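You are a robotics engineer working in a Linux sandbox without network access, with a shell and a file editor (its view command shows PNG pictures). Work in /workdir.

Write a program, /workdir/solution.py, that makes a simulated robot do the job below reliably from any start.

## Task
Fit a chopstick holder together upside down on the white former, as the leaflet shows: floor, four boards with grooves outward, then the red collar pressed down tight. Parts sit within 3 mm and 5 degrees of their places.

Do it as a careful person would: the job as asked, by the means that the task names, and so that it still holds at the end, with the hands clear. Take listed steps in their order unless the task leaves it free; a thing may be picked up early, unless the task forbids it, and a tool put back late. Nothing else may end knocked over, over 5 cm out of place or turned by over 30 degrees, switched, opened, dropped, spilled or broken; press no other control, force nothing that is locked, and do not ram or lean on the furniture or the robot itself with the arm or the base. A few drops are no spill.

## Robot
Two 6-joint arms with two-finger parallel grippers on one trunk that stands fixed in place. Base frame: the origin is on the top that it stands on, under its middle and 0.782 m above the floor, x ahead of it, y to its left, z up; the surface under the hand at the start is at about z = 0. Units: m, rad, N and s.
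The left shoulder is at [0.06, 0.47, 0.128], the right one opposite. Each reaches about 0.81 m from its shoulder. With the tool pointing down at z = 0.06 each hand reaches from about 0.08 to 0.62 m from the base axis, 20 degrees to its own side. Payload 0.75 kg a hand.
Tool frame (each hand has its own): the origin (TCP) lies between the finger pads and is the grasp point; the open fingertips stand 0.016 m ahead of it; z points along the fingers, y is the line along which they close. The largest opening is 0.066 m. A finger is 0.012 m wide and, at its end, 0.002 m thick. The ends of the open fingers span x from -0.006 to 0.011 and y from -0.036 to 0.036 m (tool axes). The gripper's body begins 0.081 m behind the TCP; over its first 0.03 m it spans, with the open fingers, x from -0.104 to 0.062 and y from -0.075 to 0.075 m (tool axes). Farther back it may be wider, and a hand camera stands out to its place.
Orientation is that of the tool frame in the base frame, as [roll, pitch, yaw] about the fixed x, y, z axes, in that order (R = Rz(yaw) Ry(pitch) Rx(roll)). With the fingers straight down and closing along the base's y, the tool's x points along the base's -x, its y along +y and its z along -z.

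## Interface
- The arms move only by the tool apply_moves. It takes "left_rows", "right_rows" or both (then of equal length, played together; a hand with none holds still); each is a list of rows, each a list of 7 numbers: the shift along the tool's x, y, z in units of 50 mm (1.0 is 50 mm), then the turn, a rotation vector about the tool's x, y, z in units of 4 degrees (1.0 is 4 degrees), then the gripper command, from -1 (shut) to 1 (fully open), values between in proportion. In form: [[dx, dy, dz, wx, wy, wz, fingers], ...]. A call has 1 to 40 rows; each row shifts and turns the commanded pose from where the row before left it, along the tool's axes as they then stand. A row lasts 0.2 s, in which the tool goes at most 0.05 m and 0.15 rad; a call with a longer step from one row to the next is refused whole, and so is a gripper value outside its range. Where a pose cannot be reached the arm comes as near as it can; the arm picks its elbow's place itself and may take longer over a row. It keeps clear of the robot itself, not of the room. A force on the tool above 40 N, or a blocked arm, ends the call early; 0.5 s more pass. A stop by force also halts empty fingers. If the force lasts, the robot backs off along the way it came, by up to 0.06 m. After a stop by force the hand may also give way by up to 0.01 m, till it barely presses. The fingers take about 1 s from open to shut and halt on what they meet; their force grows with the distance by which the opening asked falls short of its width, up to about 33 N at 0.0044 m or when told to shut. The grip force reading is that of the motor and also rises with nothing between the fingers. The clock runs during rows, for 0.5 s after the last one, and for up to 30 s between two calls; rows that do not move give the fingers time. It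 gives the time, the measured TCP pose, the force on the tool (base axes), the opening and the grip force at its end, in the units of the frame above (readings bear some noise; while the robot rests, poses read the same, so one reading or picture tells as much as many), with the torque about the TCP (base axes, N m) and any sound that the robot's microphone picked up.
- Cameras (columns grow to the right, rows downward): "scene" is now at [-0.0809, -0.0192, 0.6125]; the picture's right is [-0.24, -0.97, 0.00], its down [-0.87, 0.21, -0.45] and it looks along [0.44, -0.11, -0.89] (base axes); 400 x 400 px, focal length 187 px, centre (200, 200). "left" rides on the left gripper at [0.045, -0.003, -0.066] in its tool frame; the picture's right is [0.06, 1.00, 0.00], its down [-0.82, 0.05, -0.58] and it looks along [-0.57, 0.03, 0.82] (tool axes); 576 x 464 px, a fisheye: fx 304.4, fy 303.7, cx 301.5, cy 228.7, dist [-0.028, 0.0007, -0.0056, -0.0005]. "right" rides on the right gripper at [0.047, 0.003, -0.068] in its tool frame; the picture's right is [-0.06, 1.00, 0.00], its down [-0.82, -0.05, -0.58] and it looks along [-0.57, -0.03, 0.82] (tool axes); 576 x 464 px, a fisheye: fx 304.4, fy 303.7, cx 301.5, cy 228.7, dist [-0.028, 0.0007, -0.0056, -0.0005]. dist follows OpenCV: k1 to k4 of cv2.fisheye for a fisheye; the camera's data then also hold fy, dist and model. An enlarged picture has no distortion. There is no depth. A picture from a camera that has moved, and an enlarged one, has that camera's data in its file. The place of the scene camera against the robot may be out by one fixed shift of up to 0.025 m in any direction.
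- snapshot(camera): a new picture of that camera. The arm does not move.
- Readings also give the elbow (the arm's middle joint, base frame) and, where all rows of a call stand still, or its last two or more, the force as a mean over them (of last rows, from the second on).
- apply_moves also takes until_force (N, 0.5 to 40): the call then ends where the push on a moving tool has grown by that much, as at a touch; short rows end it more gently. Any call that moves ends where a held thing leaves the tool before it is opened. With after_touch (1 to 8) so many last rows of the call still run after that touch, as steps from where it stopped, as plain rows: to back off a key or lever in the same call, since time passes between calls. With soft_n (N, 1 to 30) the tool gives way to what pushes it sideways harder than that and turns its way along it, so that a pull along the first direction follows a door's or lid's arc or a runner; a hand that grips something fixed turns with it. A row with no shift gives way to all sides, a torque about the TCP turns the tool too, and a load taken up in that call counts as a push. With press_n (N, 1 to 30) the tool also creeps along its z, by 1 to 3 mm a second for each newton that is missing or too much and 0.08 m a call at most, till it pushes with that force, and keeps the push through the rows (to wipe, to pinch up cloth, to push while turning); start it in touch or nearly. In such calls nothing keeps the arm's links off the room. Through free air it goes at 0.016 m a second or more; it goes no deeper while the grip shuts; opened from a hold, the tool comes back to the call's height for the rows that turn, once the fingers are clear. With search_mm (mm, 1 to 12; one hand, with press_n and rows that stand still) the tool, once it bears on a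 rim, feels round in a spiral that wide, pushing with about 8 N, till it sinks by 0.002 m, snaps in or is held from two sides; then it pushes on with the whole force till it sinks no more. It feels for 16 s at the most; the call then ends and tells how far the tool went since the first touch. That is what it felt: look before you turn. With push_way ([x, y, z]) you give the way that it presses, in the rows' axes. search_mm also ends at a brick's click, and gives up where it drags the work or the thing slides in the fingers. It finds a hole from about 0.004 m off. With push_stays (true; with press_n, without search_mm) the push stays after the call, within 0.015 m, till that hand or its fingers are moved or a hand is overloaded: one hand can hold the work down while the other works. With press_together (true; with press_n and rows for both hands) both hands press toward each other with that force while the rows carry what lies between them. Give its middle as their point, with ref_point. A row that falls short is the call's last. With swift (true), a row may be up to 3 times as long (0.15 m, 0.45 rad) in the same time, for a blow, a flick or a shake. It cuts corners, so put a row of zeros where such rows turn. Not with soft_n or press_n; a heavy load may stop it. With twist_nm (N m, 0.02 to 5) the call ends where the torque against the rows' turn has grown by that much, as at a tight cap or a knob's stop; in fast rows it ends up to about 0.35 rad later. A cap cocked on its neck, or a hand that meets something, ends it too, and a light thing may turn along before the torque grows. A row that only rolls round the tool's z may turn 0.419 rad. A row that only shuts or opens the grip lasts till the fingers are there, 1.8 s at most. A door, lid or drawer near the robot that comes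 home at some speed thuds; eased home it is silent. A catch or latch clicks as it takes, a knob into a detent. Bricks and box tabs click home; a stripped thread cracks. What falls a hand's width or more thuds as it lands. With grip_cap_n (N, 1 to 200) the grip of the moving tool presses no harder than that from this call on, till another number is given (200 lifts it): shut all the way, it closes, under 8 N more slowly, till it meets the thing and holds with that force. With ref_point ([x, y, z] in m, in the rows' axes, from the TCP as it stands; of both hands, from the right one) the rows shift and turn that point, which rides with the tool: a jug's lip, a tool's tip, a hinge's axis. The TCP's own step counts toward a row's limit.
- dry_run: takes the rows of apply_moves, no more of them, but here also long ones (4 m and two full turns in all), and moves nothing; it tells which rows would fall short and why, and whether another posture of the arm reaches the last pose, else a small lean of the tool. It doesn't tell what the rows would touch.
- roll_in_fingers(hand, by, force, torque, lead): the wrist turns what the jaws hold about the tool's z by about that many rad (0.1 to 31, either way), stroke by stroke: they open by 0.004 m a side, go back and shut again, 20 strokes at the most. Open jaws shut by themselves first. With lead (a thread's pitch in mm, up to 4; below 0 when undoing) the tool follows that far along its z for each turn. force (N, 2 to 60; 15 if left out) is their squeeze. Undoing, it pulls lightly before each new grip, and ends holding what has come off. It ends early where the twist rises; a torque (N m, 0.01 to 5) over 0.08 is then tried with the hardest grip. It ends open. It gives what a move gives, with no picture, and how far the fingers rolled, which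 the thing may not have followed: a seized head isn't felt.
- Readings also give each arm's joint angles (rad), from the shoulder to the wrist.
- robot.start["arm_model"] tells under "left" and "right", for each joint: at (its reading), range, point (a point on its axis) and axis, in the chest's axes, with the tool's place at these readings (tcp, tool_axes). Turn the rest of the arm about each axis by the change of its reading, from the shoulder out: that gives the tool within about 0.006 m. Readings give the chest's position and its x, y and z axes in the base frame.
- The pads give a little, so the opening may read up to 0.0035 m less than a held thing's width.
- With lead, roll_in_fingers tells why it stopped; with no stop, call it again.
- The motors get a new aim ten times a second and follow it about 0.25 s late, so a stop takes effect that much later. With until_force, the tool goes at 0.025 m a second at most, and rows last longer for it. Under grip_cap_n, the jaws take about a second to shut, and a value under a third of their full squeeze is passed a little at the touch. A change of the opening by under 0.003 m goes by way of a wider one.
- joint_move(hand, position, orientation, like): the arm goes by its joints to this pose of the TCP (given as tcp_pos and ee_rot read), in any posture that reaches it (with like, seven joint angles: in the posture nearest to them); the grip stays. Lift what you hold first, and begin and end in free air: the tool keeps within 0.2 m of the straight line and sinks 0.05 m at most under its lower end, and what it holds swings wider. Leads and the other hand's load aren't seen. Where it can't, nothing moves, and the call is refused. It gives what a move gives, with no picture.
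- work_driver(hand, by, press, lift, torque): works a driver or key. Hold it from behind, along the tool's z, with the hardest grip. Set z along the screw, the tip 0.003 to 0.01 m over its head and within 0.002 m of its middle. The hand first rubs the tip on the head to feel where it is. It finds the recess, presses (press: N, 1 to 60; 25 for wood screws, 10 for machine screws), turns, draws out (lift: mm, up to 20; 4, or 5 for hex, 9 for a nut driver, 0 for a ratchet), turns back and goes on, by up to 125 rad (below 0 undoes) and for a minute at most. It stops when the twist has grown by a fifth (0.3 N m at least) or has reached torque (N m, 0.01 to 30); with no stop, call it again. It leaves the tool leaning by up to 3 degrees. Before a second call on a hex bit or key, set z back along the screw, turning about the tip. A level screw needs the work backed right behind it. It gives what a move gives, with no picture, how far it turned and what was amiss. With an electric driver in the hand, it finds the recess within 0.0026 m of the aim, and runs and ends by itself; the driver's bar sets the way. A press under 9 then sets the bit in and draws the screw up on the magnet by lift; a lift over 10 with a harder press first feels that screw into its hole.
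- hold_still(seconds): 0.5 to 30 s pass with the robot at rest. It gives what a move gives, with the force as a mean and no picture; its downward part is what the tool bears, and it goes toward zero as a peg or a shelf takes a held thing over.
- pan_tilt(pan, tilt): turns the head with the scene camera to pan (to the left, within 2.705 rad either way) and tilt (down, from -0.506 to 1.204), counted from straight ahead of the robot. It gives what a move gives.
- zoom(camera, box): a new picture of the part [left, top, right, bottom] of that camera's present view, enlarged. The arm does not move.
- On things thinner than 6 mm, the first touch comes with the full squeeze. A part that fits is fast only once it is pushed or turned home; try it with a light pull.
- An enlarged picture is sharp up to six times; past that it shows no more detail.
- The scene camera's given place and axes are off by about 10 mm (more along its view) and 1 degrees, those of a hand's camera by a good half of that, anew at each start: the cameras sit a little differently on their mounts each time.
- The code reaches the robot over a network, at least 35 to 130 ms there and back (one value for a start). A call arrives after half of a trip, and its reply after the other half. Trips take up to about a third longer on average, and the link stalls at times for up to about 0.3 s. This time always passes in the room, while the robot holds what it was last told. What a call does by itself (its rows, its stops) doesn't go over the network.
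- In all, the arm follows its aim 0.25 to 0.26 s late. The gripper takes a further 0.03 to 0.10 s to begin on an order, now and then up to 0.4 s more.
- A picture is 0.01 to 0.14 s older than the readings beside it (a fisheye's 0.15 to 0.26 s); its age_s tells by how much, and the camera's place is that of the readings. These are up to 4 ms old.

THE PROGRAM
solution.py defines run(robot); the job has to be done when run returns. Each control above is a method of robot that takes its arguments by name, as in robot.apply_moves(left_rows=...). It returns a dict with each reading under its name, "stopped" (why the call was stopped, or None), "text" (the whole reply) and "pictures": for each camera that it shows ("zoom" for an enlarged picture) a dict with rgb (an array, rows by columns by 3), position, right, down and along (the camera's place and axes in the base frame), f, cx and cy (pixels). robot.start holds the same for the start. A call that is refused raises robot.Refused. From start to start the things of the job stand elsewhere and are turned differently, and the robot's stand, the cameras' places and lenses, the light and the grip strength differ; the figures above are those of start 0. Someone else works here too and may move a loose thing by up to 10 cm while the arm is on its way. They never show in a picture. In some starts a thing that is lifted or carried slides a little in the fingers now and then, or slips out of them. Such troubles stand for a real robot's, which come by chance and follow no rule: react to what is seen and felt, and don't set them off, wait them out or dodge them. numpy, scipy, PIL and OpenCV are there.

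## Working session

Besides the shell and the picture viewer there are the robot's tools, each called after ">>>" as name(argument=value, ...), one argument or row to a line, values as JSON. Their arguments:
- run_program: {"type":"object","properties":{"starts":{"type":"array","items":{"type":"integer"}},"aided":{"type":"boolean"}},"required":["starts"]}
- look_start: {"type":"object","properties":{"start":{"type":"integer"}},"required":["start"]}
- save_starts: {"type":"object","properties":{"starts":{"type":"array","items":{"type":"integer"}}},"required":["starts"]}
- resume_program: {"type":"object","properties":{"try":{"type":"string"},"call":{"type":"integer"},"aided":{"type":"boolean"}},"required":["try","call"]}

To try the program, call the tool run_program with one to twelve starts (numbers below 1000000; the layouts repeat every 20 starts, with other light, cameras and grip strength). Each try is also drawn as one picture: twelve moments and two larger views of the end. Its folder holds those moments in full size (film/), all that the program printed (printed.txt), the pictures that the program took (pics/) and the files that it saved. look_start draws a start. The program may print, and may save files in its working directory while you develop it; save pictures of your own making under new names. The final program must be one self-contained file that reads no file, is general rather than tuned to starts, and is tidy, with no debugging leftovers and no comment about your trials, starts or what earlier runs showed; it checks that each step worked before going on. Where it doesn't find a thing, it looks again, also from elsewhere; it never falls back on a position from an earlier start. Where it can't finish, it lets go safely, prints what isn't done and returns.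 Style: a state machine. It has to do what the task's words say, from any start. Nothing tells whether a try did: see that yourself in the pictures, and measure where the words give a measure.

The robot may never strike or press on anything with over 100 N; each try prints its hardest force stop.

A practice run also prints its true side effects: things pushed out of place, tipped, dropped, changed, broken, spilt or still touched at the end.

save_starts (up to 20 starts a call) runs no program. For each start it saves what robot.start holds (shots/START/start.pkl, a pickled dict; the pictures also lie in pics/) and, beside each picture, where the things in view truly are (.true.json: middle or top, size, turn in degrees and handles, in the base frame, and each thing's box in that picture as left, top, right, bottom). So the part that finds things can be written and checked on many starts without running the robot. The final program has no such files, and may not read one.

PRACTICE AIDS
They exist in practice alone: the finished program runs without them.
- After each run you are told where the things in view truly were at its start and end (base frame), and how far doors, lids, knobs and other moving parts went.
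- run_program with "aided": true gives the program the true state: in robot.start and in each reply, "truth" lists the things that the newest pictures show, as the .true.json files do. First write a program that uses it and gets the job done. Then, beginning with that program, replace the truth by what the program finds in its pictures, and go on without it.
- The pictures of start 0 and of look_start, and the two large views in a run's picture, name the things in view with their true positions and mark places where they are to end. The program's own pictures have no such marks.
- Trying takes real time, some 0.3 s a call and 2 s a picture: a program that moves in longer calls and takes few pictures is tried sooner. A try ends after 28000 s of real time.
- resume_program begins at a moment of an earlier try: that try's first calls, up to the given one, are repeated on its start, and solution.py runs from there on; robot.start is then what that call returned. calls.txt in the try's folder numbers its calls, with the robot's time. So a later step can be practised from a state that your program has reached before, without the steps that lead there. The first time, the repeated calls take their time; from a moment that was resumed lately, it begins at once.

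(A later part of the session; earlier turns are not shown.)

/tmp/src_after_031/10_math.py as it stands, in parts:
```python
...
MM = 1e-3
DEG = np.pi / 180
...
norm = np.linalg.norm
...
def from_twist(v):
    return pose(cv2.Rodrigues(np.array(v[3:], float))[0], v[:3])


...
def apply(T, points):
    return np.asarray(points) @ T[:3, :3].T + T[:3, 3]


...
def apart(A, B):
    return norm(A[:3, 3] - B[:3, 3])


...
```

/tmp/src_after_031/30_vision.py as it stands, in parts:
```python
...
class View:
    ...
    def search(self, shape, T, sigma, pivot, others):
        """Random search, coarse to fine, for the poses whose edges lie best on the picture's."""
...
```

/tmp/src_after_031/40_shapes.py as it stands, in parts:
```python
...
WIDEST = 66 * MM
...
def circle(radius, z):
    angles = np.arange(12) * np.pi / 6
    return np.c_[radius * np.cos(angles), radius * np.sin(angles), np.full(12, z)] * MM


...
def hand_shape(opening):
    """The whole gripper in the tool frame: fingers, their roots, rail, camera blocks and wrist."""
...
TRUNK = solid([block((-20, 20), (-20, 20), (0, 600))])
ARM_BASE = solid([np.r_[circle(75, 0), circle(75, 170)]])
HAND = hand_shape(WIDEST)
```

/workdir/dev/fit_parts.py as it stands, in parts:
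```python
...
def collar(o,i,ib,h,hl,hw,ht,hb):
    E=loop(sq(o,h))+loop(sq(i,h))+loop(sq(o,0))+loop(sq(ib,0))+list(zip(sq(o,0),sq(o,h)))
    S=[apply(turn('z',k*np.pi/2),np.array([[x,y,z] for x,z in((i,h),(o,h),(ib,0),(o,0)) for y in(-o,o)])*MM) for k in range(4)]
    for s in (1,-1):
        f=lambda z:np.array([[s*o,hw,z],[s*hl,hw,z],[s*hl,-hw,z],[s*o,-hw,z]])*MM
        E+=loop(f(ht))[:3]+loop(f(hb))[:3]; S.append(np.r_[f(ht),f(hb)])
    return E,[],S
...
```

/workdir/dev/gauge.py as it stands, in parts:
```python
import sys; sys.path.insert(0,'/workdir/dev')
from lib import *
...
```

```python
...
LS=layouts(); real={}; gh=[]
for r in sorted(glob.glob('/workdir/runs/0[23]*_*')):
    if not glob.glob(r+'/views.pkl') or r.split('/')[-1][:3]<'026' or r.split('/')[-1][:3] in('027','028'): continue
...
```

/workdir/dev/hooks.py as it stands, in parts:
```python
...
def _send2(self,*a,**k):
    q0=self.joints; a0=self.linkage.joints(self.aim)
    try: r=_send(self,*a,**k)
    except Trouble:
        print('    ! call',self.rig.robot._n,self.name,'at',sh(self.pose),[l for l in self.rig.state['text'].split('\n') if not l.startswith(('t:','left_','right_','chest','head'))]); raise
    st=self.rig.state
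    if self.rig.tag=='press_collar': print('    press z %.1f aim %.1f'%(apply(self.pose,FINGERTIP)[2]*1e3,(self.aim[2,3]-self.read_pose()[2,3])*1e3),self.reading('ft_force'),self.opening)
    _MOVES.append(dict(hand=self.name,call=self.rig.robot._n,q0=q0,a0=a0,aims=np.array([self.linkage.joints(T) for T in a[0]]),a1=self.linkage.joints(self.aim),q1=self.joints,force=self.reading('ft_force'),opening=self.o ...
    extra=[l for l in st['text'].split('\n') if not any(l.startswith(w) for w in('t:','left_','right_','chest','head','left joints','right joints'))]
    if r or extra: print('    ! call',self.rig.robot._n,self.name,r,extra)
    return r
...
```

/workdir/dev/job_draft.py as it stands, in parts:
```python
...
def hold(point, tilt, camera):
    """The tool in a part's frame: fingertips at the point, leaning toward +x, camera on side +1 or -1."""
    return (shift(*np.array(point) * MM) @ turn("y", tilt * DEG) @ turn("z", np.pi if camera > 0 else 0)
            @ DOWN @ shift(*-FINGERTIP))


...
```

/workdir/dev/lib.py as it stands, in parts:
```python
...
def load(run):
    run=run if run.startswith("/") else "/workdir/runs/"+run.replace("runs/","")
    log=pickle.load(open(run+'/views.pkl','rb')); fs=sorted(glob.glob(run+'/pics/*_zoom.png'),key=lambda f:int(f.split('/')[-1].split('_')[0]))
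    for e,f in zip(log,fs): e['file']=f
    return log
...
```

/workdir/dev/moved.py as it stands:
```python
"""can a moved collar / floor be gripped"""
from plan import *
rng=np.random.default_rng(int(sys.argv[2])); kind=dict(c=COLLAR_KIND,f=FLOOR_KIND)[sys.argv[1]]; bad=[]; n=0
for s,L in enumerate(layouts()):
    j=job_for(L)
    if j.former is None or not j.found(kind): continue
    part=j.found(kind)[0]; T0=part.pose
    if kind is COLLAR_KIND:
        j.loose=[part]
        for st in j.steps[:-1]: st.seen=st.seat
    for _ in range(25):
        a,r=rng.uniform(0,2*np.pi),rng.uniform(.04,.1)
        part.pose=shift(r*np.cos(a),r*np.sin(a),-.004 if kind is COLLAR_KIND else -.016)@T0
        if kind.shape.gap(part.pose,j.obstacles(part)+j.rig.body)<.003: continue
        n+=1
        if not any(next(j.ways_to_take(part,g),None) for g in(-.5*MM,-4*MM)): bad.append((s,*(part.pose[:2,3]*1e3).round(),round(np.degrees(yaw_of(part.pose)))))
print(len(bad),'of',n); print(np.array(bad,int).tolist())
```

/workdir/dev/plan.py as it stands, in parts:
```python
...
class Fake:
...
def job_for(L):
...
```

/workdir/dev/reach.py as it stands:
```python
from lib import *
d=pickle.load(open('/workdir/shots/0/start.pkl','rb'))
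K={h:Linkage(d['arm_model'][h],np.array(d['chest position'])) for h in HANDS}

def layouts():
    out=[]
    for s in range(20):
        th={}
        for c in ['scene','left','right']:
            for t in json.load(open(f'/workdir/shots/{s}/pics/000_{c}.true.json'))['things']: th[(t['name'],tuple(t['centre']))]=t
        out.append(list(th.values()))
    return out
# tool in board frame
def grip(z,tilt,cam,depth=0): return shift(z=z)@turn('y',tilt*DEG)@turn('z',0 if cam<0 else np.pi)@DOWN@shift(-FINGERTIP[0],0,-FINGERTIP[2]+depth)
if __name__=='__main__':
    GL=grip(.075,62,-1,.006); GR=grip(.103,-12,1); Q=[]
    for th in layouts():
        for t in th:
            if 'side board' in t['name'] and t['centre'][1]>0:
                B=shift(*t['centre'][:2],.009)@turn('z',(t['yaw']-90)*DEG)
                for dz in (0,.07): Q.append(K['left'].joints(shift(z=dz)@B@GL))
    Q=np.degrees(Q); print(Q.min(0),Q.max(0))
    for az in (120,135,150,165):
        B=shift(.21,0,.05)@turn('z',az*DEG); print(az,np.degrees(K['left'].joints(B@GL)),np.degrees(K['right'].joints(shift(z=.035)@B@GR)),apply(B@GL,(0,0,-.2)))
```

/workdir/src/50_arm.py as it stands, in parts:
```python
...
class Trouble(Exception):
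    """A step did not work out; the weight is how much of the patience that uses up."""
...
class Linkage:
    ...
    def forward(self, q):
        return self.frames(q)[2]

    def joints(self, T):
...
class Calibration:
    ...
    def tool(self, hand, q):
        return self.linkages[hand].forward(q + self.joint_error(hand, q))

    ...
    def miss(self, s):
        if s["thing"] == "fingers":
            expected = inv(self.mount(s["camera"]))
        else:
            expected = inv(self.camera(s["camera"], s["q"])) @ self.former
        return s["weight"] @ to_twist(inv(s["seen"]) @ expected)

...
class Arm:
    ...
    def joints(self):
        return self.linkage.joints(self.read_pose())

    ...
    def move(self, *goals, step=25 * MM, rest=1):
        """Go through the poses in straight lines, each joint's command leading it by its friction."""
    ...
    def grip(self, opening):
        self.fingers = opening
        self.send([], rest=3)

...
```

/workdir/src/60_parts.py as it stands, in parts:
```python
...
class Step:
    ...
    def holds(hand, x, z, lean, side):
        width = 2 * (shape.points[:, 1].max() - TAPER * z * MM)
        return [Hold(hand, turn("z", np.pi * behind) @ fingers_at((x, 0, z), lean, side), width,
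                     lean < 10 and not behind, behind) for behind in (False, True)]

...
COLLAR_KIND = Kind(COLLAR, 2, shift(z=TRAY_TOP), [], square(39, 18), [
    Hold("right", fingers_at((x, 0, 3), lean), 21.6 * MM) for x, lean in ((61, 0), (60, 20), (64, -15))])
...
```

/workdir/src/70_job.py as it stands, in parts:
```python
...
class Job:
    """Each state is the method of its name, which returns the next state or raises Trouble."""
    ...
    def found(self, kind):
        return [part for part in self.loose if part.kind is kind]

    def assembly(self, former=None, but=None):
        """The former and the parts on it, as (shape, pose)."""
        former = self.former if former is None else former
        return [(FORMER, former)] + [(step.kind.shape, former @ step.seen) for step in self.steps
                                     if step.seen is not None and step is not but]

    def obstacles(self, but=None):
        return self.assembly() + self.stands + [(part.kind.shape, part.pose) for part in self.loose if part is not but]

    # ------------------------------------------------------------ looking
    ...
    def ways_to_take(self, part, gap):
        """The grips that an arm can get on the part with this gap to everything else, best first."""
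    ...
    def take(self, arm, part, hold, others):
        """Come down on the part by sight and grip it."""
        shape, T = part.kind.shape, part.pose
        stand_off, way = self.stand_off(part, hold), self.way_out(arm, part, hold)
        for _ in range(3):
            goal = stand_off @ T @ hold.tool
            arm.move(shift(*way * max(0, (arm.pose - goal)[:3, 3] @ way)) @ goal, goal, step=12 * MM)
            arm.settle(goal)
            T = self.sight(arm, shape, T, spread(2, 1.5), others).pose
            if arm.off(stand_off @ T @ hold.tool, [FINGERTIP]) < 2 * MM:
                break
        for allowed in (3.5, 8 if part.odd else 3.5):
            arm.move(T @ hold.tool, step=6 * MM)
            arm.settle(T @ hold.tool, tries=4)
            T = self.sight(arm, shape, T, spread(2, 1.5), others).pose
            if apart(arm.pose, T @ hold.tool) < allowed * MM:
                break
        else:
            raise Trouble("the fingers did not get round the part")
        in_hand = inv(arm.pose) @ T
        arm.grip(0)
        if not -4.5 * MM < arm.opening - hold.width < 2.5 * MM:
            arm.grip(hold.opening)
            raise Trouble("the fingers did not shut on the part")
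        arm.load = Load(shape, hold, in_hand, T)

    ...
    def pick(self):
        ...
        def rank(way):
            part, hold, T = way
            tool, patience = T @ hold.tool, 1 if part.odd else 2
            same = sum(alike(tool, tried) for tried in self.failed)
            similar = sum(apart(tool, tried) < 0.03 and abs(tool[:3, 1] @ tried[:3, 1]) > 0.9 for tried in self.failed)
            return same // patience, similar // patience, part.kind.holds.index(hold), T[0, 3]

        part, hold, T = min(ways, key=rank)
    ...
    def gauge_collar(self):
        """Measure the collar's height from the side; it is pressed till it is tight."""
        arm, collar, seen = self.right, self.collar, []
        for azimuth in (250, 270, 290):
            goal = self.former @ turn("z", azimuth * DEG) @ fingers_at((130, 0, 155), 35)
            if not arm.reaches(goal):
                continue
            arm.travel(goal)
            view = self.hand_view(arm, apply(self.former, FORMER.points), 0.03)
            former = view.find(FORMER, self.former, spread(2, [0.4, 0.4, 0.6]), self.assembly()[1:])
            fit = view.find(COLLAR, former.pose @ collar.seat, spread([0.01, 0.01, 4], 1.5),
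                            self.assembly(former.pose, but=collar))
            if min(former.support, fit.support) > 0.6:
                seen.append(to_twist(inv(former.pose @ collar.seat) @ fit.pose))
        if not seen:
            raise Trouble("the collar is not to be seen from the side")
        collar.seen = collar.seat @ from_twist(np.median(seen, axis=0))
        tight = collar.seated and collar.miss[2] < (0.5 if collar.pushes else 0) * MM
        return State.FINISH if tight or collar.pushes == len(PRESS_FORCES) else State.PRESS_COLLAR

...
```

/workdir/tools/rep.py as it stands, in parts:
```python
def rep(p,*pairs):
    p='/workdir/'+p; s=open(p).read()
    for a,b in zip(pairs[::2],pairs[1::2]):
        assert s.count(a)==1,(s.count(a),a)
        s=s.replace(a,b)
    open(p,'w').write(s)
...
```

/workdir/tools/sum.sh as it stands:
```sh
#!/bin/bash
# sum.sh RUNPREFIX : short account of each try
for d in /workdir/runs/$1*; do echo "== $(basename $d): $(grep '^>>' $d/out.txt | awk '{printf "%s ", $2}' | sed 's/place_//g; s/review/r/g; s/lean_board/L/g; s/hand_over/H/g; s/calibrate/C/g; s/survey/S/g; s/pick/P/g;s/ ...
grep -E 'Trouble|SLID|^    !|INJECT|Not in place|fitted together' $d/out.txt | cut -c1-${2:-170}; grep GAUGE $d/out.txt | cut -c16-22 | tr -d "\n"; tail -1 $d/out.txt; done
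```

```bash
cd /workdir && bash tools/sum.sh 032 140 | grep -v "injected drop"
```

```text
== 032_start203: C S P floor REC r S P floor r S P board REC r S P push_free REC r S P H H board r L r S P H board r L r S P H board REC r S P H REC r S P REC r S P REC r S P H REC r S P H board r L r S P H board r L r L r L r S P collar REC r G press r G press r G press r G press r G press r G finish 
INJECT floor place_floor right [246.1 86.9 99.9 | -2.2 -0.9 -84.3] call 78 pic 34
INJECT right narrow board place_board right [370.5 -196.4 52.9 | 0.4 0.6 -173.4] call 176 pic 87
Trouble in PUSH_FREE: the right narrow board could not be gripped and was pushed aside
   SLID NARROW pic 135 [-6.94 -1.11  0.41] [-0.39 -0.01  3.06] tips now [-5.01  0.33 95.47]
   SLID NARROW pic 146 [-0.19  0.03  3.85] [ 0.16  0.47 -0.12] tips now [  1.63  -0.02 100.75]
INJECT near wide board place_board right [240.1 -12.1 47.2 | 11.2 -1.4 148.7] call 499 pic 201
   SLID WIDE pic 220 [-0.68 -1.17  0.63] [-2.33  0.32 -1.2 ] tips now [-1.47 -0.24 96.98]
INJECT near wide board hand_over right [230.5 -54.3 167.0 | 72.4 -77.7 88.0] call 543 pic 221
    ! call 544 right None ['heard: thud']
Trouble in PICK: the part is not where it was
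Trouble in PICK: the fingers did not shut on the part
    ! call 684 left at [167.1 -68.2 159.5 | -109.8 -140.8 -1.7] ["left joints allow a turn about the tool's z of: [3.142, -2.967]", 'stopped
Trouble in HAND_OVER: stopped in row 3 (left hand): the held thing left the tool; the commanded pose is now the measured one
   SLID COLLAR pic 351 [-0.45  0.08  0.23] [ 0.04 -4.22 -0.2 ] tips now [61.2   0.08  2.33]
INJECT collar place_collar right [326.6 -51.5 87.0 | -0.4 0.0 -90.4] call 931 pic 355
Not in place: collar.
 66.83  66.30  66.13  65.63  65.41  64.84 cpu 336 s, 433 pictures
== 032_start205: C S P floor r P board r P REC r S P H board r L r S P REC r S P H board r L r S P H REC r S P board r L r L r L r S P REC r S P REC r S P REC r S P REC r S P REC r S P collar r G press r G finish 
INJECT left narrow board pick left [184.3 159.6 46.0 | -0.9 0.2 -178.1] call 146 pic 53
INJECT near wide board pick left [265.8 162.8 53.1 | -0.0 0.5 -177.6] call 270 pic 99
INJECT far wide board hand_over left [209.9 0.5 54.2 | 0.1 -0.0 140.3] call 397 pic 140
    ! call 507 right at [201.4 -426.5 63.7 | -87.4 157.2 0.4] ["right hand out of reach, approached as far as the arm can: row 5 (row 5: the
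Trouble in PICK: the right arm fell short
    ! call 531 right at [201.5 -427.0 63.5 | -87.6 157.2 0.2] ["right hand out of reach, approached as far as the arm can: row 5 (row 5: the
Trouble in PICK: the right arm fell short
INJECT collar pick right [232.1 -376.3 56.2 | -0.2 -0.6 57.8] call 560 pic 191
    ! call 586 right at [200.8 -427.0 66.7 | 87.8 -157.1 -0.3] ["right hand out of reach, approached as far as the arm can: row 4 (row 4: th
Trouble in PICK: the right arm fell short
    ! call 610 right at [201.5 -427.2 64.6 | -87.2 157.3 -0.2] ["right hand out of reach, approached as far as the arm can: row 4 (row 4: th
Trouble in PICK: the right arm fell short
   SLID COLLAR pic 221 [-0.49 -0.67 -0.04] [-0.08 -3.29  0.4 ] tips now [60.46 -0.76  1.79]
The holder is fitted together.
 72.03  70.65 cpu 131 s, 245 pictures
== 032_start207: C S P REC r S P floor r S P board REC r S P REC r S P H H board r L r S P REC r S P H board r L r S P REC r S P H board r L r S P H board r L r S P collar REC r S P collar REC r S P collar r G press r G finish 
INJECT floor pick right [248.1 115.0 58.5 | -0.7 -0.9 -95.4] call 85 pic 42
INJECT right narrow board place_board right [362.4 -199.3 53.0 | 0.7 -0.0 -168.6] call 197 pic 107
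    ! call 260 right at [230.1 -156.2 21.0 | 9.7 149.2 -15.9] ["right joints allow a turn about the tool's z of: [1.047, -4.887]", 'stops so
Trouble in PICK: stopped in row 1 (right hand): the force on the tool passed its limit at 60 N (the readings are from after the stop); the c
    ! call 261 left None ['stops so far: 1, the hardest at 60 N']
    ! call 262 right None ['stops so far: 1, the hardest at 60 N']
    ! call 264 right None ['stops so far: 1, the hardest at 60 N']
    ! call 265 right None ['stops so far: 1, the hardest at 60 N']
    ! call 269 right None ['stops so far: 1, the hardest at 60 N']
    ! call 272 right None ['stops so far: 1, the hardest at 60 N']
    ! call 275 right None ['stops so far: 1, the hardest at 60 N']
    ! call 305 right None ['stops so far: 1, the hardest at 60 N']
    ! call 308 right None ['stops so far: 1, the hardest at 60 N']
    ! call 310 right None ['stops so far: 1, the hardest at 60 N']
    ! call 312 right None ['stops so far: 1, the hardest at 60 N']
    ! call 313 right None ['stops so far: 1, the hardest at 60 N']
    ! call 314 right None ['stops so far: 1, the hardest at 60 N']
    ! call 315 right None ['stops so far: 1, the hardest at 60 N']
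    ! call 317 right None ['stops so far: 1, the hardest at 60 N']
    ! call 318 right None ['stops so far: 1, the hardest at 60 N']
   SLID NARROW pic 180 [ 1.65  0.01 21.93] [-0.06  0.42 -0.59] tips now [  0.63   0.03 117.37]
    ! call 320 right None ['stops so far: 1, the hardest at 60 N']
    ! call 322 right None ['stops so far: 1, the hardest at 60 N']
    ! call 326 left None ['stops so far: 1, the hardest at 60 N']
    ! call 327 left None ['stops so far: 1, the hardest at 60 N']
    ! call 329 left None ['stops so far: 1, the hardest at 60 N']
    ! call 330 left None ['stops so far: 1, the hardest at 60 N']
    ! call 332 left None ['stops so far: 1, the hardest at 60 N']
    ! call 333 left None ['stops so far: 1, the hardest at 60 N']
    ! call 335 left None ['stops so far: 1, the hardest at 60 N']
    ! call 336 right None ['stops so far: 1, the hardest at 60 N']
    ! call 337 right None ['stops so far: 1, the hardest at 60 N']
    ! call 338 right None ['stops so far: 1, the hardest at 60 N']
    ! call 340 right None ['stops so far: 1, the hardest at 60 N']
    ! call 343 left None ['stops so far: 1, the hardest at 60 N']
    ! call 346 right None ['stops so far: 1, the hardest at 60 N']
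    ! call 348 right None ['stops so far: 1, the hardest at 60 N']
    ! call 349 right None ['stops so far: 1, the hardest at 60 N']
    ! call 351 right None ['stops so far: 1, the hardest at 60 N']
    ! call 352 right None ['stops so far: 1, the hardest at 60 N']
    ! call 353 right None ['stops so far: 1, the hardest at 60 N']
    ! call 355 right None ['stops so far: 1, the hardest at 60 N']
    ! call 356 left None ['stops so far: 1, the hardest at 60 N']
    ! call 357 left None ['stops so far: 1, the hardest at 60 N']
    ! call 358 left None ['stops so far: 1, the hardest at 60 N']
    ! call 359 left None ['stops so far: 1, the hardest at 60 N']
    ! call 362 left None ['stops so far: 1, the hardest at 60 N']
    ! call 365 right None ['stops so far: 1, the hardest at 60 N']
    ! call 366 right None ['stops so far: 1, the hardest at 60 N']
    ! call 368 right None ['stops so far: 1, the hardest at 60 N']
    ! call 370 right None ['stops so far: 1, the hardest at 60 N']
    ! call 371 right None ['stops so far: 1, the hardest at 60 N']
    ! call 372 right None ['stops so far: 1, the hardest at 60 N']
    ! call 373 right None ['stops so far: 1, the hardest at 60 N']
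    ! call 374 right None ['stops so far: 1, the hardest at 60 N']
    ! call 376 right None ['stops so far: 1, the hardest at 60 N']
    ! call 377 right None ['stops so far: 1, the hardest at 60 N']
    ! call 379 right None ['stops so far: 1, the hardest at 60 N']
    ! call 381 right None ['stops so far: 1, the hardest at 60 N']
    ! call 382 right None ['stops so far: 1, the hardest at 60 N']
    ! call 384 right None ['stops so far: 1, the hardest at 60 N']
    ! call 387 right None ['stops so far: 1, the hardest at 60 N']
    ! call 389 right None ['stops so far: 1, the hardest at 60 N']
    ! call 391 right None ['stops so far: 1, the hardest at 60 N']
    ! call 392 right None ['stops so far: 1, the hardest at 60 N']
    ! call 393 right None ['stops so far: 1, the hardest at 60 N']
    ! call 394 right None ['stops so far: 1, the hardest at 60 N']
    ! call 395 right None ['stops so far: 1, the hardest at 60 N']
    ! call 397 right None ['stops so far: 1, the hardest at 60 N']
    ! call 400 right None ['stops so far: 1, the hardest at 60 N']
    ! call 403 right None ['stops so far: 1, the hardest at 60 N']
    ! call 425 left None ['stops so far: 1, the hardest at 60 N']
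    ! call 427 left None ['stops so far: 1, the hardest at 60 N']
    ! call 429 left None ['stops so far: 1, the hardest at 60 N']
    ! call 430 left None ['stops so far: 1, the hardest at 60 N']
    ! call 432 left None ['stops so far: 1, the hardest at 60 N']
    ! call 433 left None ['stops so far: 1, the hardest at 60 N']
INJECT left narrow board pick left [231.3 214.6 53.1 | -1.4 0.1 175.8] call 433 pic 223
    ! call 434 left None ['stops so far: 1, the hardest at 60 N']
    ! call 435 left None ['stops so far: 1, the hardest at 60 N']
    ! call 436 left None ['stops so far: 1, the hardest at 60 N']
    ! call 437 right None ['stops so far: 1, the hardest at 60 N']
    ! call 438 left None ['stops so far: 1, the hardest at 60 N']
    ! call 440 left None ['stops so far: 1, the hardest at 60 N']
    ! call 441 left None ['stops so far: 1, the hardest at 60 N']
    ! call 445 right None ['stops so far: 1, the hardest at 60 N']
    ! call 448 right None ['stops so far: 1, the hardest at 60 N']
    ! call 451 right None ['stops so far: 1, the hardest at 60 N']
    ! call 476 left None ['stops so far: 1, the hardest at 60 N']
    ! call 478 left None ['stops so far: 1, the hardest at 60 N']
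    ! call 480 left None ['stops so far: 1, the hardest at 60 N']
    ! call 481 left None ['stops so far: 1, the hardest at 60 N']
    ! call 483 left None ['stops so far: 1, the hardest at 60 N']
    ! call 484 left None ['stops so far: 1, the hardest at 60 N']
    ! call 487 left None ['stops so far: 1, the hardest at 60 N']
    ! call 490 right None ['stops so far: 1, the hardest at 60 N']
    ! call 492 right None ['stops so far: 1, the hardest at 60 N']
    ! call 493 right None ['stops so far: 1, the hardest at 60 N']
    ! call 494 right None ['stops so far: 1, the hardest at 60 N']
    ! call 496 right None ['stops so far: 1, the hardest at 60 N']
    ! call 497 right None ['stops so far: 1, the hardest at 60 N']
    ! call 498 right None ['stops so far: 1, the hardest at 60 N']
    ! call 500 right None ['stops so far: 1, the hardest at 60 N']
    ! call 501 left None ['stops so far: 1, the hardest at 60 N']
    ! call 502 left None ['stops so far: 1, the hardest at 60 N']
    ! call 503 left None ['stops so far: 1, the hardest at 60 N']
    ! call 504 left None ['stops so far: 1, the hardest at 60 N']
    ! call 507 left None ['stops so far: 1, the hardest at 60 N']
    ! call 510 right None ['stops so far: 1, the hardest at 60 N']
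    ! call 511 right None ['stops so far: 1, the hardest at 60 N']
    ! call 513 right None ['stops so far: 1, the hardest at 60 N']
    ! call 515 right None ['stops so far: 1, the hardest at 60 N']
    ! call 516 right None ['stops so far: 1, the hardest at 60 N']
    ! call 517 right None ['stops so far: 1, the hardest at 60 N']
    ! call 518 right None ['stops so far: 1, the hardest at 60 N']
    ! call 519 right None ['stops so far: 1, the hardest at 60 N']
    ! call 520 right None ['stops so far: 1, the hardest at 60 N']
    ! call 521 right None ['stops so far: 1, the hardest at 60 N']
    ! call 522 right None ['stops so far: 1, the hardest at 60 N']
    ! call 523 right None ['stops so far: 1, the hardest at 60 N']
    ! call 524 right None ['stops so far: 1, the hardest at 60 N']
    ! call 525 right None ['stops so far: 1, the hardest at 60 N']
    ! call 527 right None ['stops so far: 1, the hardest at 60 N']
    ! call 528 right None ['stops so far: 1, the hardest at 60 N']
    ! call 529 right None ['stops so far: 1, the hardest at 60 N']
    ! call 530 right None ['stops so far: 1, the hardest at 60 N']
    ! call 531 right None ['stops so far: 1, the hardest at 60 N']
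    ! call 532 right None ['stops so far: 1, the hardest at 60 N']
    ! call 533 right None ['stops so far: 1, the hardest at 60 N']
    ! call 534 right None ['stops so far: 1, the hardest at 60 N']
    ! call 535 right None ['stops so far: 1, the hardest at 60 N']
    ! call 536 right None ['stops so far: 1, the hardest at 60 N']
    ! call 538 right None ['stops so far: 1, the hardest at 60 N']
    ! call 540 right None ['stops so far: 1, the hardest at 60 N']
    ! call 541 right None ['stops so far: 1, the hardest at 60 N']
    ! call 542 right None ['stops so far: 1, the hardest at 60 N']
    ! call 544 right None ['stops so far: 1, the hardest at 60 N']
    ! call 547 right None ['stops so far: 1, the hardest at 60 N']
    ! call 549 right None ['stops so far: 1, the hardest at 60 N']
    ! call 551 right None ['stops so far: 1, the hardest at 60 N']
    ! call 552 right None ['stops so far: 1, the hardest at 60 N']
    ! call 553 right None ['stops so far: 1, the hardest at 60 N']
    ! call 554 right None ['stops so far: 1, the hardest at 60 N']
    ! call 555 right None ['stops so far: 1, the hardest at 60 N']
    ! call 556 right None ['stops so far: 1, the hardest at 60 N']
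    ! call 557 right None ['stops so far: 1, the hardest at 60 N']
    ! call 559 right None ['stops so far: 1, the hardest at 60 N']
    ! call 562 right None ['stops so far: 1, the hardest at 60 N']
    ! call 565 right None ['stops so far: 1, the hardest at 60 N']
    ! call 578 left None ['stops so far: 1, the hardest at 60 N']
    ! call 580 left None ['stops so far: 1, the hardest at 60 N']
    ! call 582 left None ['stops so far: 1, the hardest at 60 N']
    ! call 584 left None ['stops so far: 1, the hardest at 60 N']
    ! call 585 left None ['stops so far: 1, the hardest at 60 N']
INJECT near wide board pick left [311.3 206.1 46.4 | -1.5 -0.3 175.4] call 585 pic 282
    ! call 586 left None ['stops so far: 1, the hardest at 60 N']
    ! call 587 left None ['stops so far: 1, the hardest at 60 N']
    ! call 588 left None ['stops so far: 1, the hardest at 60 N']
    ! call 589 right None ['stops so far: 1, the hardest at 60 N']
    ! call 590 left None ['stops so far: 1, the hardest at 60 N']
    ! call 592 left None ['stops so far: 1, the hardest at 60 N']
    ! call 593 left None ['stops so far: 1, the hardest at 60 N']
    ! call 597 right None ['stops so far: 1, the hardest at 60 N']
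    ! call 600 right None ['stops so far: 1, the hardest at 60 N']
    ! call 603 right None ['stops so far: 1, the hardest at 60 N']
    ! call 628 left None ['stops so far: 1, the hardest at 60 N']
    ! call 632 left None ['stops so far: 1, the hardest at 60 N']
    ! call 634 left None ['stops so far: 1, the hardest at 60 N']
    ! call 636 left None ['stops so far: 1, the hardest at 60 N']
    ! call 637 left None ['stops so far: 1, the hardest at 60 N']
    ! call 639 left None ['stops so far: 1, the hardest at 60 N']
    ! call 640 left None ['stops so far: 1, the hardest at 60 N']
    ! call 643 left None ['stops so far: 1, the hardest at 60 N']
    ! call 646 right None ['stops so far: 1, the hardest at 60 N']
    ! call 648 right None ['stops so far: 1, the hardest at 60 N']
    ! call 649 right None ['stops so far: 1, the hardest at 60 N']
    ! call 650 right None ['stops so far: 1, the hardest at 60 N']
    ! call 652 right None ['stops so far: 1, the hardest at 60 N']
    ! call 653 right None ['stops so far: 1, the hardest at 60 N']
    ! call 654 right None ['stops so far: 1, the hardest at 60 N']
    ! call 656 right None ['stops so far: 1, the hardest at 60 N']
    ! call 657 left None ['stops so far: 1, the hardest at 60 N']
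    ! call 658 left None ['stops so far: 1, the hardest at 60 N']
    ! call 659 left None ['stops so far: 1, the hardest at 60 N']
    ! call 660 left None ['stops so far: 1, the hardest at 60 N']
    ! call 663 left None ['stops so far: 1, the hardest at 60 N']
    ! call 666 right None ['stops so far: 1, the hardest at 60 N']
    ! call 667 right None ['stops so far: 1, the hardest at 60 N']
    ! call 669 right None ['stops so far: 1, the hardest at 60 N']
    ! call 671 right None ['stops so far: 1, the hardest at 60 N']
    ! call 672 right None ['stops so far: 1, the hardest at 60 N']
    ! call 673 right None ['stops so far: 1, the hardest at 60 N']
    ! call 674 right None ['stops so far: 1, the hardest at 60 N']
    ! call 676 right None ['stops so far: 1, the hardest at 60 N']
    ! call 677 right None ['stops so far: 1, the hardest at 60 N']
    ! call 678 right None ['stops so far: 1, the hardest at 60 N']
    ! call 679 right None ['stops so far: 1, the hardest at 60 N']
    ! call 680 right None ['stops so far: 1, the hardest at 60 N']
    ! call 682 right None ['stops so far: 1, the hardest at 60 N']
    ! call 683 right None ['stops so far: 1, the hardest at 60 N']
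    ! call 684 right None ['stops so far: 1, the hardest at 60 N']
    ! call 685 right None ['stops so far: 1, the hardest at 60 N']
    ! call 686 right None ['stops so far: 1, the hardest at 60 N']
    ! call 688 right None ['stops so far: 1, the hardest at 60 N']
    ! call 690 right None ['stops so far: 1, the hardest at 60 N']
    ! call 691 right None ['stops so far: 1, the hardest at 60 N']
    ! call 692 right None ['stops so far: 1, the hardest at 60 N']
    ! call 694 right None ['stops so far: 1, the hardest at 60 N']
    ! call 697 right None ['stops so far: 1, the hardest at 60 N']
    ! call 699 right None ['stops so far: 1, the hardest at 60 N']
    ! call 701 right None ['stops so far: 1, the hardest at 60 N']
    ! call 702 right None ['stops so far: 1, the hardest at 60 N']
    ! call 703 right None ['stops so far: 1, the hardest at 60 N']
    ! call 704 right None ['stops so far: 1, the hardest at 60 N']
    ! call 705 right None ['stops so far: 1, the hardest at 60 N']
    ! call 706 right None ['stops so far: 1, the hardest at 60 N']
    ! call 707 right None ['stops so far: 1, the hardest at 60 N']
    ! call 709 right None ['stops so far: 1, the hardest at 60 N']
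    ! call 712 right None ['stops so far: 1, the hardest at 60 N']
    ! call 715 right None ['stops so far: 1, the hardest at 60 N']
    ! call 728 left None ['stops so far: 1, the hardest at 60 N']
    ! call 730 left None ['stops so far: 1, the hardest at 60 N']
    ! call 731 left None ['stops so far: 1, the hardest at 60 N']
    ! call 732 left None ['stops so far: 1, the hardest at 60 N']
    ! call 733 left None ['stops so far: 1, the hardest at 60 N']
    ! call 735 left None ['stops so far: 1, the hardest at 60 N']
    ! call 736 left None ['stops so far: 1, the hardest at 60 N']
    ! call 738 left None ['stops so far: 1, the hardest at 60 N']
    ! call 740 left None ['stops so far: 1, the hardest at 60 N']
    ! call 741 left None ['stops so far: 1, the hardest at 60 N']
    ! call 744 left None ['stops so far: 1, the hardest at 60 N']
    ! call 747 right None ['stops so far: 1, the hardest at 60 N']
    ! call 749 right None ['stops so far: 1, the hardest at 60 N']
    ! call 750 right None ['stops so far: 1, the hardest at 60 N']
    ! call 751 right None ['stops so far: 1, the hardest at 60 N']
    ! call 752 right None ['stops so far: 1, the hardest at 60 N']
    ! call 753 right None ['stops so far: 1, the hardest at 60 N']
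    ! call 755 right None ['stops so far: 1, the hardest at 60 N']
    ! call 756 right None ['stops so far: 1, the hardest at 60 N']
    ! call 758 right None ['stops so far: 1, the hardest at 60 N']
    ! call 759 left None ['stops so far: 1, the hardest at 60 N']
    ! call 760 left None ['stops so far: 1, the hardest at 60 N']
    ! call 761 left None ['stops so far: 1, the hardest at 60 N']
    ! call 762 left None ['stops so far: 1, the hardest at 60 N']
    ! call 765 left None ['stops so far: 1, the hardest at 60 N']
    ! call 768 right None ['stops so far: 1, the hardest at 60 N']
    ! call 770 right None ['stops so far: 1, the hardest at 60 N']
    ! call 772 right None ['stops so far: 1, the hardest at 60 N']
    ! call 774 right None ['stops so far: 1, the hardest at 60 N']
    ! call 775 right None ['stops so far: 1, the hardest at 60 N']
    ! call 777 right None ['stops so far: 1, the hardest at 60 N']
    ! call 779 right None ['stops so far: 1, the hardest at 60 N']
    ! call 780 right None ['stops so far: 1, the hardest at 60 N']
    ! call 782 right None ['stops so far: 1, the hardest at 60 N']
    ! call 785 right None ['stops so far: 1, the hardest at 60 N']
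    ! call 787 right None ['stops so far: 1, the hardest at 60 N']
    ! call 789 right None ['stops so far: 1, the hardest at 60 N']
    ! call 790 right None ['stops so far: 1, the hardest at 60 N']
    ! call 791 right None ['stops so far: 1, the hardest at 60 N']
    ! call 792 right None ['stops so far: 1, the hardest at 60 N']
    ! call 793 right None ['stops so far: 1, the hardest at 60 N']
    ! call 794 right None ['stops so far: 1, the hardest at 60 N']
    ! call 795 right None ['stops so far: 1, the hardest at 60 N']
    ! call 797 right None ['stops so far: 1, the hardest at 60 N']
    ! call 800 right None ['stops so far: 1, the hardest at 60 N']
    ! call 803 right None ['stops so far: 1, the hardest at 60 N']
    ! call 809 right None ['stops so far: 1, the hardest at 60 N']
    ! call 811 right None ['stops so far: 1, the hardest at 60 N']
    ! call 813 right None ['stops so far: 1, the hardest at 60 N']
    ! call 814 right None ['stops so far: 1, the hardest at 60 N']
    ! call 816 right None ['stops so far: 1, the hardest at 60 N']
    ! call 817 right None ['stops so far: 1, the hardest at 60 N']
    ! call 819 right None ['stops so far: 1, the hardest at 60 N']
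INJECT collar place_collar right [229.5 -321.1 133.3 | 3.0 0.9 -141.3] call 819 pic 366
    ! call 820 right None ['heard: thud', 'stops so far: 1, the hardest at 60 N']
    ! call 821 right None ['stops so far: 1, the hardest at 60 N']
    ! call 822 right None ['stops so far: 1, the hardest at 60 N']
    ! call 823 left None ['stops so far: 1, the hardest at 60 N']
    ! call 825 right None ['stops so far: 1, the hardest at 60 N']
    ! call 826 right None ['stops so far: 1, the hardest at 60 N']
    ! call 830 right None ['stops so far: 1, the hardest at 60 N']
    ! call 833 right None ['stops so far: 1, the hardest at 60 N']
    ! call 836 right None ['stops so far: 1, the hardest at 60 N']
    ! call 842 right None ['stops so far: 1, the hardest at 60 N']
    ! call 844 right None ['stops so far: 1, the hardest at 60 N']
    ! call 846 right None ['stops so far: 1, the hardest at 60 N']
    ! call 847 right None ['stops so far: 1, the hardest at 60 N']
    ! call 848 right None ['stops so far: 1, the hardest at 60 N']
    ! call 850 right None ['stops so far: 1, the hardest at 60 N']
    ! call 851 right None ['stops so far: 1, the hardest at 60 N']
    ! call 853 right None ['stops so far: 1, the hardest at 60 N']
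INJECT collar place_collar right [230.1 -319.8 108.6 | 2.6 0.8 -141.4] call 853 pic 378
    ! call 854 right None ['heard: thud', 'stops so far: 1, the hardest at 60 N']
    ! call 855 right None ['stops so far: 1, the hardest at 60 N']
    ! call 856 right None ['stops so far: 1, the hardest at 60 N']
    ! call 857 left None ['stops so far: 1, the hardest at 60 N']
    ! call 859 right None ['stops so far: 1, the hardest at 60 N']
    ! call 860 right None ['stops so far: 1, the hardest at 60 N']
    ! call 864 right None ['stops so far: 1, the hardest at 60 N']
    ! call 867 right None ['stops so far: 1, the hardest at 60 N']
    ! call 870 right None ['stops so far: 1, the hardest at 60 N']
    ! call 876 right None ['stops so far: 1, the hardest at 60 N']
    ! call 878 right None ['stops so far: 1, the hardest at 60 N']
    ! call 879 right None ['stops so far: 1, the hardest at 60 N']
    ! call 881 right None ['stops so far: 1, the hardest at 60 N']
    ! call 882 right None ['stops so far: 1, the hardest at 60 N']
    ! call 884 right None ['stops so far: 1, the hardest at 60 N']
    ! call 885 right None ['stops so far: 1, the hardest at 60 N']
    ! call 887 right None ['stops so far: 1, the hardest at 60 N']
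    ! call 889 right None ['stops so far: 1, the hardest at 60 N']
    ! call 891 right None ['stops so far: 1, the hardest at 60 N']
    ! call 892 right None ['stops so far: 1, the hardest at 60 N']
    ! call 893 right None ['stops so far: 1, the hardest at 60 N']
    ! call 894 right None ['stops so far: 1, the hardest at 60 N']
    ! call 895 right None ['stops so far: 1, the hardest at 60 N']
    ! call 897 right None ['stops so far: 1, the hardest at 60 N']
    ! call 898 right None ['stops so far: 1, the hardest at 60 N']
    ! call 899 right None ['stops so far: 1, the hardest at 60 N']
    ! call 901 right None ['stops so far: 1, the hardest at 60 N']
    ! call 903 right None ['stops so far: 1, the hardest at 60 N']
    ! call 905 right None ['stops so far: 1, the hardest at 60 N']
    ! call 907 right None ['stops so far: 1, the hardest at 60 N']
    ! call 908 right None ['stops so far: 1, the hardest at 60 N']
    ! call 909 right None ['stops so far: 1, the hardest at 60 N']
    ! call 910 right None ['stops so far: 1, the hardest at 60 N']
    ! call 912 right None ['stops so far: 1, the hardest at 60 N']
    ! call 915 right None ['stops so far: 1, the hardest at 60 N']
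    ! call 918 right None ['stops so far: 1, the hardest at 60 N']
    ! call 921 right None ['stops so far: 1, the hardest at 60 N']
    ! call 924 right None ['stops so far: 1, the hardest at 60 N']
    ! call 925 right None ['stops so far: 1, the hardest at 60 N']
    ! call 926 right None ['stops so far: 1, the hardest at 60 N']
    ! call 927 right None ['stops so far: 1, the hardest at 60 N']
    ! call 928 right None ['stops so far: 1, the hardest at 60 N']
    ! call 930 right None ['stops so far: 1, the hardest at 60 N']
    ! call 931 right None ['stops so far: 1, the hardest at 60 N']
    ! call 933 right None ['stops so far: 1, the hardest at 60 N']
    ! call 935 right None ['stops so far: 1, the hardest at 60 N']
    ! call 937 right None ['stops so far: 1, the hardest at 60 N']
    ! call 939 right None ['stops so far: 1, the hardest at 60 N']
    ! call 941 right None ['stops so far: 1, the hardest at 60 N']
    ! call 943 right None ['stops so far: 1, the hardest at 60 N']
    ! call 945 right None ['stops so far: 1, the hardest at 60 N']
    ! call 947 right None ['stops so far: 1, the hardest at 60 N']
    ! call 950 right None ['stops so far: 1, the hardest at 60 N']
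    ! call 953 right None ['stops so far: 1, the hardest at 60 N']
    ! call 956 right None ['stops so far: 1, the hardest at 60 N']
    ! call 959 right None ['stops so far: 1, the hardest at 60 N']
The holder is fitted together.
 71.35  70.73 cpu 202 s, 412 pictures
== 032_start217: C S P floor r P REC r S P board r L r S P H H H board r L r S P H board r L r S P REC r S P REC r S P H board r L r S P collar REC r S P collar r G press r G finish 
INJECT right narrow board pick right [397.0 -340.9 52.9 | -1.3 0.3 176.7] call 117 pic 49
   SLID NARROW pic 106 [-0.97  0.07  3.06] [0.51 8.63 0.04] tips now [-7.81  0.01 74.12]
   SLID WIDE pic 146 [-0.13 -1.02  4.07] [ 0.64  0.01 -0.06] tips now [  0.99   0.11 103.33]
Trouble in PICK: the fingers did not get round the part
INJECT far wide board pick left [454.6 109.7 49.2 | -0.3 1.4 -176.9] call 491 pic 179
   SLID WIDE pic 205 [ 0.02 -0.02  3.27] [ 0.04  0.14 -0.  ] tips now [  0.8    0.03 108.83]
INJECT collar place_collar right [249.7 -303.0 155.5 | 0.7 -0.7 -69.1] call 620 pic 221
    ! call 621 right None ['heard: thud']
The holder is fitted together.
 71.78  70.75 cpu 133 s, 256 pictures
```

```bash
cd /workdir && sed -i "s/'left joints','right joints'))\]/'left joints','right joints','stops so far'))]/" dev/hooks.py && sed -i 's#\$d/out.txt | cut -c1-\${2:-170}#$d/out.txt | grep -v "None ..stops so far" | cut -c1-${2:-170} | head -30#' tools/sum.sh
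grep -m1 "call 507" runs/032_start205/out.txt | cut -c60-700; grep -B12 -m1 "! call 260" runs/032_start207/out.txt | cut -c1-420 | grep -v "scene" ; python3 - <<'EOF'
import pickle,numpy as np
np.set_printoptions(suppress=True,precision=3,linewidth=200)
for m in pickle.load(open('/workdir/runs/032_start207/moves.pkl','rb')):
    if 250<=m['call']<=262 and m['hand']=='right': print(m['call'],len(m['aims']),m['force'],m['opening'],(m['a1']-m['q1']))
EOF
grep -E "^ *(259|260)\b" runs/032_start207/calls.txt | cut -c1-300
```

```text
4] ["right hand out of reach, approached as far as the arm can: row 5 (row 5: the arm would meet the robot's body; short by 0.01 m and 0.0 rad)", "right joints allow a turn about the tool's z of: [1.396, 0.0]"]
    . pic 140 right WIDE sup 0.71 d [1.4 -5.5 -0.1 | -0.0 -0.6 0.3]
    . pic 140 right NARROW sup 0.69 d [0.0 -0.0 -0.0 | -0.0 -0.0 0.0]
   LOOSE [('NARROW', '[233.1 218.2 6.1 | -0.2 -0.0 174.7]', False), ('WIDE', '[313.1 210.4 7.3 | -0.5 -0.2 174.8]', False), ('WIDE', '[393.1 202.6 8.0 | -0.7 -0.1 174.9]', False), ('COLLAR', '[225.4 -322.4 11.1 | -0.2 -0.2 39.3]', False), ('NARROW', '[331.0 -165.6 10.5 | -127.9 17.8 120.7]', True)]
>> pick right narrow board call 246 pic 141 t 298.8
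    . pic 141 right NARROW sup 0.87 d [1.0 0.8 -0.7 | 0.1 -1.4 0.8]
    . pic 141 right NARROW sup 0.58 d [-0.0 -0.0 -0.0 | -0.0 -0.0 -0.0]
    ~ settle right 1.2 -> 0.2 in 1 call 251
    . pic 142 right NARROW sup 0.88 d [-0.5 -0.8 -0.4 | -0.1 0.1 0.1]
    ~ settle right 2.3 -> 2.3 in 4 call 257
    . pic 143 right NARROW sup 0.89 d [-0.2 0.2 -0.1 | 0.0 0.0 -0.0]
    # grip right 0.0 F 20.4 moved [1.6 0.4 3.1 | 0.0 0.6 -0.3] call 259
    ! call 260 right at [230.1 -156.2 21.0 | 9.7 149.2 -15.9] ["right joints allow a turn about the tool's z of: [1.047, -4.887]", 'stops so far: 1, the hardest at 60 N', 'stopped in row 1 (right hand): the force on the tool passed its limit at 60 N (the readings are from after the stop); the commanded pose is now the measured one']
250 4 [-0.3, 1.1, 1.7] 0.0656 [-0.003 -0.001 -0.003 -0.003  0.003 -0.001]
251 1 [-0.5, -1.4, 0.9] 0.0656 [-0.002  0.001 -0.013 -0.003  0.009 -0.006]
253 4 [-3.2, 0.0, 7.8] 0.0648 [-0.005  0.    -0.    -0.004  0.001 -0.002]
254 1 [-2.6, -1.3, 8.7] 0.0652 [-0.009  0.005 -0.    -0.005  0.005 -0.005]
255 1 [-4.7, -2.1, 10.5] 0.0652 [-0.016  0.006  0.002  0.     0.001 -0.004]
256 1 [-3.7, -1.3, 14.3] 0.065 [-0.022  0.007  0.004  0.007 -0.002 -0.007]
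257 1 [-3.7, 0.0, 15.5] 0.0648 [-0.021  0.008  0.007  0.009 -0.005 -0.013]
259 0 [-0.6, 5.7, 6.6] 0.0 [-0.015  0.001  0.007  0.001  0.005 -0.003]
262 7 [-0.3, 0.7, -2.9] 0.0656 [ 0.001 -0.009 -0.013 -0.008 -0.004 -0.02 ]
259 318.8 s apply_moves
260 320.0 s apply_moves
```

```bash
cd /workdir/dev && cat > /tmp/body.py <<'EOF'
import sys; sys.path.insert(0,'/workdir/dev')
from plan import *
import re
j=Job(Fake()); base=j.rig.body[2]; S=j.right.linkage.shoulder
def info(P,op=WIDEST):
    h=hand_shape(round(op,3)); p=apply(P,h.points); r=norm(p[:,:2]-S[:2],axis=1); i=r.argmin()
    return r[i]*1e3,(p[i]-[*S[:2],0])*1e3,h.points[i]*1e3
for r in sorted(glob.glob('/workdir/runs/0[23]*_*')):
    if not glob.glob(r+'/out.txt'): continue
    for l in open(r+'/out.txt'):
        if "robot's body" in l and ' right at [' in l:
            v=np.array(re.search(r'at \[(.*?)\]',l).group(1).replace('|',' ').split(),float); P=from_twist(np.r_[v[:3]*MM,v[3:]*DEG]); a=info(P)
            print('short',r[-12:],v[:3],'%.0f'%a[0],a[1].round(),a[2].round(),j.right.linkage.joints(P))
ok=[]
for r in sorted(glob.glob('/workdir/runs/0[23]*_*')):
    if not glob.glob(r+'/moves.pkl'): continue
    ms=[m for m in pickle.load(open(r+'/moves.pkl','rb')) if m['hand']=='right']
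    c=[(info(P),m['q1']) for m in ms for P in [j.right.linkage.forward(m['q1'])] if P[2,3]<.1]
    if c: ok.append((*min(c,key=lambda x:x[0][0]),r[-12:]))
for a,q,r in sorted(ok,key=lambda x:x[0][0])[:10]: print('ok',r,'%.0f'%a[0],a[1].round(),a[2].round(),q)
EOF
python3 /tmp/body.py | awk '!s[$1 $2 $6]++' | cut -c1-170; awk '/^>> pick left narrow/{p=1} /^>> place_board left narrow/{exit} p' ../runs/032_start217/out.txt | grep -E "^>>|grip|SLID" | cut -c1-120; grep LOOSE ../runs/032_start217/out.txt | sed -n 3p | cut -c1-200
```

```text
short 026_start305 [ 201.7 -426.3   63.9] 77 [ 39.  67. 141.] [ 34.  99. -78.] [ 0.3  -0.38  2.47 -0.    1.05 -0.71]
short 026_start305 [ 201.7 -426.6   65.7] 77 [ 39.  67. 180.] [  34.   99. -115.] [ 0.3  -0.39  2.46 -0.    1.06 -0.72]
short 032_start205 [ 201.4 -426.5   63.7] 77 [ 39.  66. 179.] [  34.   99. -115.] [ 0.29 -0.38  2.47  0.01  1.05 -0.73]
short 032_start205 [ 201.5 -427.    63.5] 77 [ 39.  66. 179.] [  34.   99. -115.] [ 0.29 -0.38  2.47  0.    1.05 -0.73]
short 032_start205 [ 200.8 -427.    66.7] 76 [ 39.  66. 182.] [  34.   99. -115.] [ 0.29 -0.39  2.46  0.    1.07 -0.73]
short 032_start205 [ 201.5 -427.2   64.6] 77 [ 39.  66. 179.] [  34.   99. -115.] [ 0.3  -0.38  2.47 -0.    1.05 -0.72]
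ok 030_start216 76 [ 74.  18. 186.] [ -4. 104. -94.] [ 0.22 -0.3   2.32  0.03  1.13 -1.64]
ok 031_start316 77 [ 73.  23. 169.] [-10. 104. -78.] [ 0.21 -0.29  2.32  0.03  1.12 -1.64]
ok 024_start217 80 [ 78.  14. 197.] [ -34.  104. -110.] [ 0.22 -0.28  2.3  -0.05  1.08 -1.86]
ok 032_start217 80 [ 78.  14. 198.] [ -34.  104. -110.] [ 0.22 -0.29  2.3  -0.05  1.08 -1.87]
ok 031_start317 80 [ 79.  14. 197.] [ -34.  104. -110.] [ 0.22 -0.28  2.3  -0.05  1.08 -1.86]
ok 031_start312 81 [-14.  79. 172.] [  29. -104.  -78.] [ 1.65 -0.27  2.29 -0.12  1.15  1.55]
ok 026_start305 82 [ 75.  32. 317.] [  45.   45. -225.] [ 0.31 -0.45  2.4   0.03  1.17 -0.66]
ok 032_start205 82 [ 76.  32. 315.] [  45.   45. -225.] [ 0.31 -0.45  2.41  0.02  1.17 -0.67]
ok 026_start303 84 [ 82.  21. 175.] [  34. -104.  -83.] [ 0.71 -0.32  2.32  0.03  1.14  0.87]
ok 024_start214 85 [ 19.  83. 187.] [  34.  104. -110.] [ 1.02 -0.32  2.34 -0.2   1.07 -0.75]
>> pick left narrow board call 223 pic 102 t 268.9
    # grip left 50.4 F 31.6 moved [0.8 1.4 -0.6 | -0.2 0.1 0.0] call 235
>> hand_over left narrow board call 237 pic 106 t 298.5
   SLID NARROW pic 106 [-0.97  0.07  3.06] [0.51 8.63 0.04] tips now [-7.81  0.01 74.12]
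    # grip right 47.9 F 32.6 moved [0.3 0.1 -0.4 | -0.0 -0.0 -0.2] call 257
    # grip left 66.1 F 0.1 moved [0.3 -0.1 -0.1 | 0.0 -0.0 0.0] call 258
>> hand_over left narrow board call 264 pic 112 t 336.5
    # grip left 50.4 F 32.1 moved [-0.8 -0.4 -0.2 | -0.0 -0.1 0.1] call 279
    # grip right 65.8 F 0.0 moved [0.0 0.1 0.0 | 0.1 0.0 -0.1] call 280
>> hand_over left narrow board call 285 pic 117 t 368.3
    # grip right 47.3 F 31.6 moved [-0.4 -0.6 1.1 | 0.1 -0.2 0.2] call 300
    # grip left 66.1 F 0.0 moved [-0.4 -0.0 -0.1 | -0.0 -0.1 -0.1] call 301
   LOOSE [('NARROW', '[297.8 102.2 8.4 | 0.6 0.2 -176.3]', False), ('WIDE', '[376.8 106.9 10.5 | 1.0 0.4 -176.2]', False), ('WIDE', '[457.5 112.2 10.3 | 1.3 0.4 -176.2]', False), ('COLLAR', '[213.3 -3
```

```bash
cd /workdir && python3 - <<'EOF'
import sys; sys.path.insert(0,'tools')
from rep import *
rep('src/40_shapes.py','circle(75, 0), circle(75, 170)','circle(80, 0), circle(80, 170)')
rep('src/70_job.py','''            arm.grip(hold.opening)
            raise Trouble("the fingers did not shut on the part")
''','''            arm.grip(min(arm.opening + 6 * MM, WIDEST))
            arm.move(stand_off @ T @ hold.tool, step=6 * MM)
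            raise Trouble("the fingers did not shut on the part")
''','''        tight = collar.seated and collar.miss[2] < (0.5 if collar.pushes else 0) * MM
''','''        tight = collar.miss[2] < (0.5 if collar.pushes else 0) * MM
''','''        return self.assembly() + self.stands + [(part.kind.shape, part.pose) for part in self.loose if part is not but]
''','''        loose = [(part.kind.shape, part.pose) for part in self.loose if part is not but]
        return self.assembly() + self.stands + loose
''','''            similar = sum(apart(tool, tried) < 0.03 and abs(tool[:3, 1] @ tried[:3, 1]) > 0.9 for tried in self.failed)
''','''            similar = sum(apart(tool, tried) < 0.03 and abs(tool[:3, 1] @ tried[:3, 1]) > 0.9
                          for tried in self.failed)
''')
EOF
cd dev && cat > /tmp/cw.py <<'EOF'
import sys; sys.path.insert(0,'/workdir/dev')
from plan import *
for s,L in enumerate(layouts()):
    j=job_for(L)
    if j.former is None or not j.found(COLLAR_KIND): continue
    p=j.found(COLLAR_KIND)[0]; j.loose=[p]
    for st in j.steps[:-1]: st.seen=st.seat
    print(s,[COLLAR_KIND.holds.index(h) for h,T in j.ways_to_take(p,-.5*MM)],end='; ')
EOF
(python3 /tmp/cw.py > /tmp/a.txt & python3 moved.py c 0 > /tmp/b.txt; wait); cat /tmp/a.txt; echo; cat /tmp/b.txt
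```

```text
0 [0, 0, 1, 1, 2, 2]; 1 [0, 0, 1, 1, 2, 2]; 2 [0, 1, 2]; 4 [0, 1, 2, 2]; 8 [0, 0, 1, 1, 2, 2]; 9 [0, 0, 1, 1, 2, 2]; 10 [0, 0, 1, 1, 2, 2]; 11 [0, 0, 1, 2, 2]; 12 [0, 0, 1, 1, 2, 2]; 13 [0, 0, 1, 2, 2]; 14 [0, 0, 2, 2]; 15 [0, 1, 2]; 16 [0, 0, 1, 1, 2, 2]; 17 [0, 0, 1, 1, 2]; 18 [0, 1, 2, 2]; 19 [0, 1, 2, 2]; 
3 of 317
[[8, 145, -357, 143], [16, 188, -430, 108], [18, 199, -367, 28]]
```

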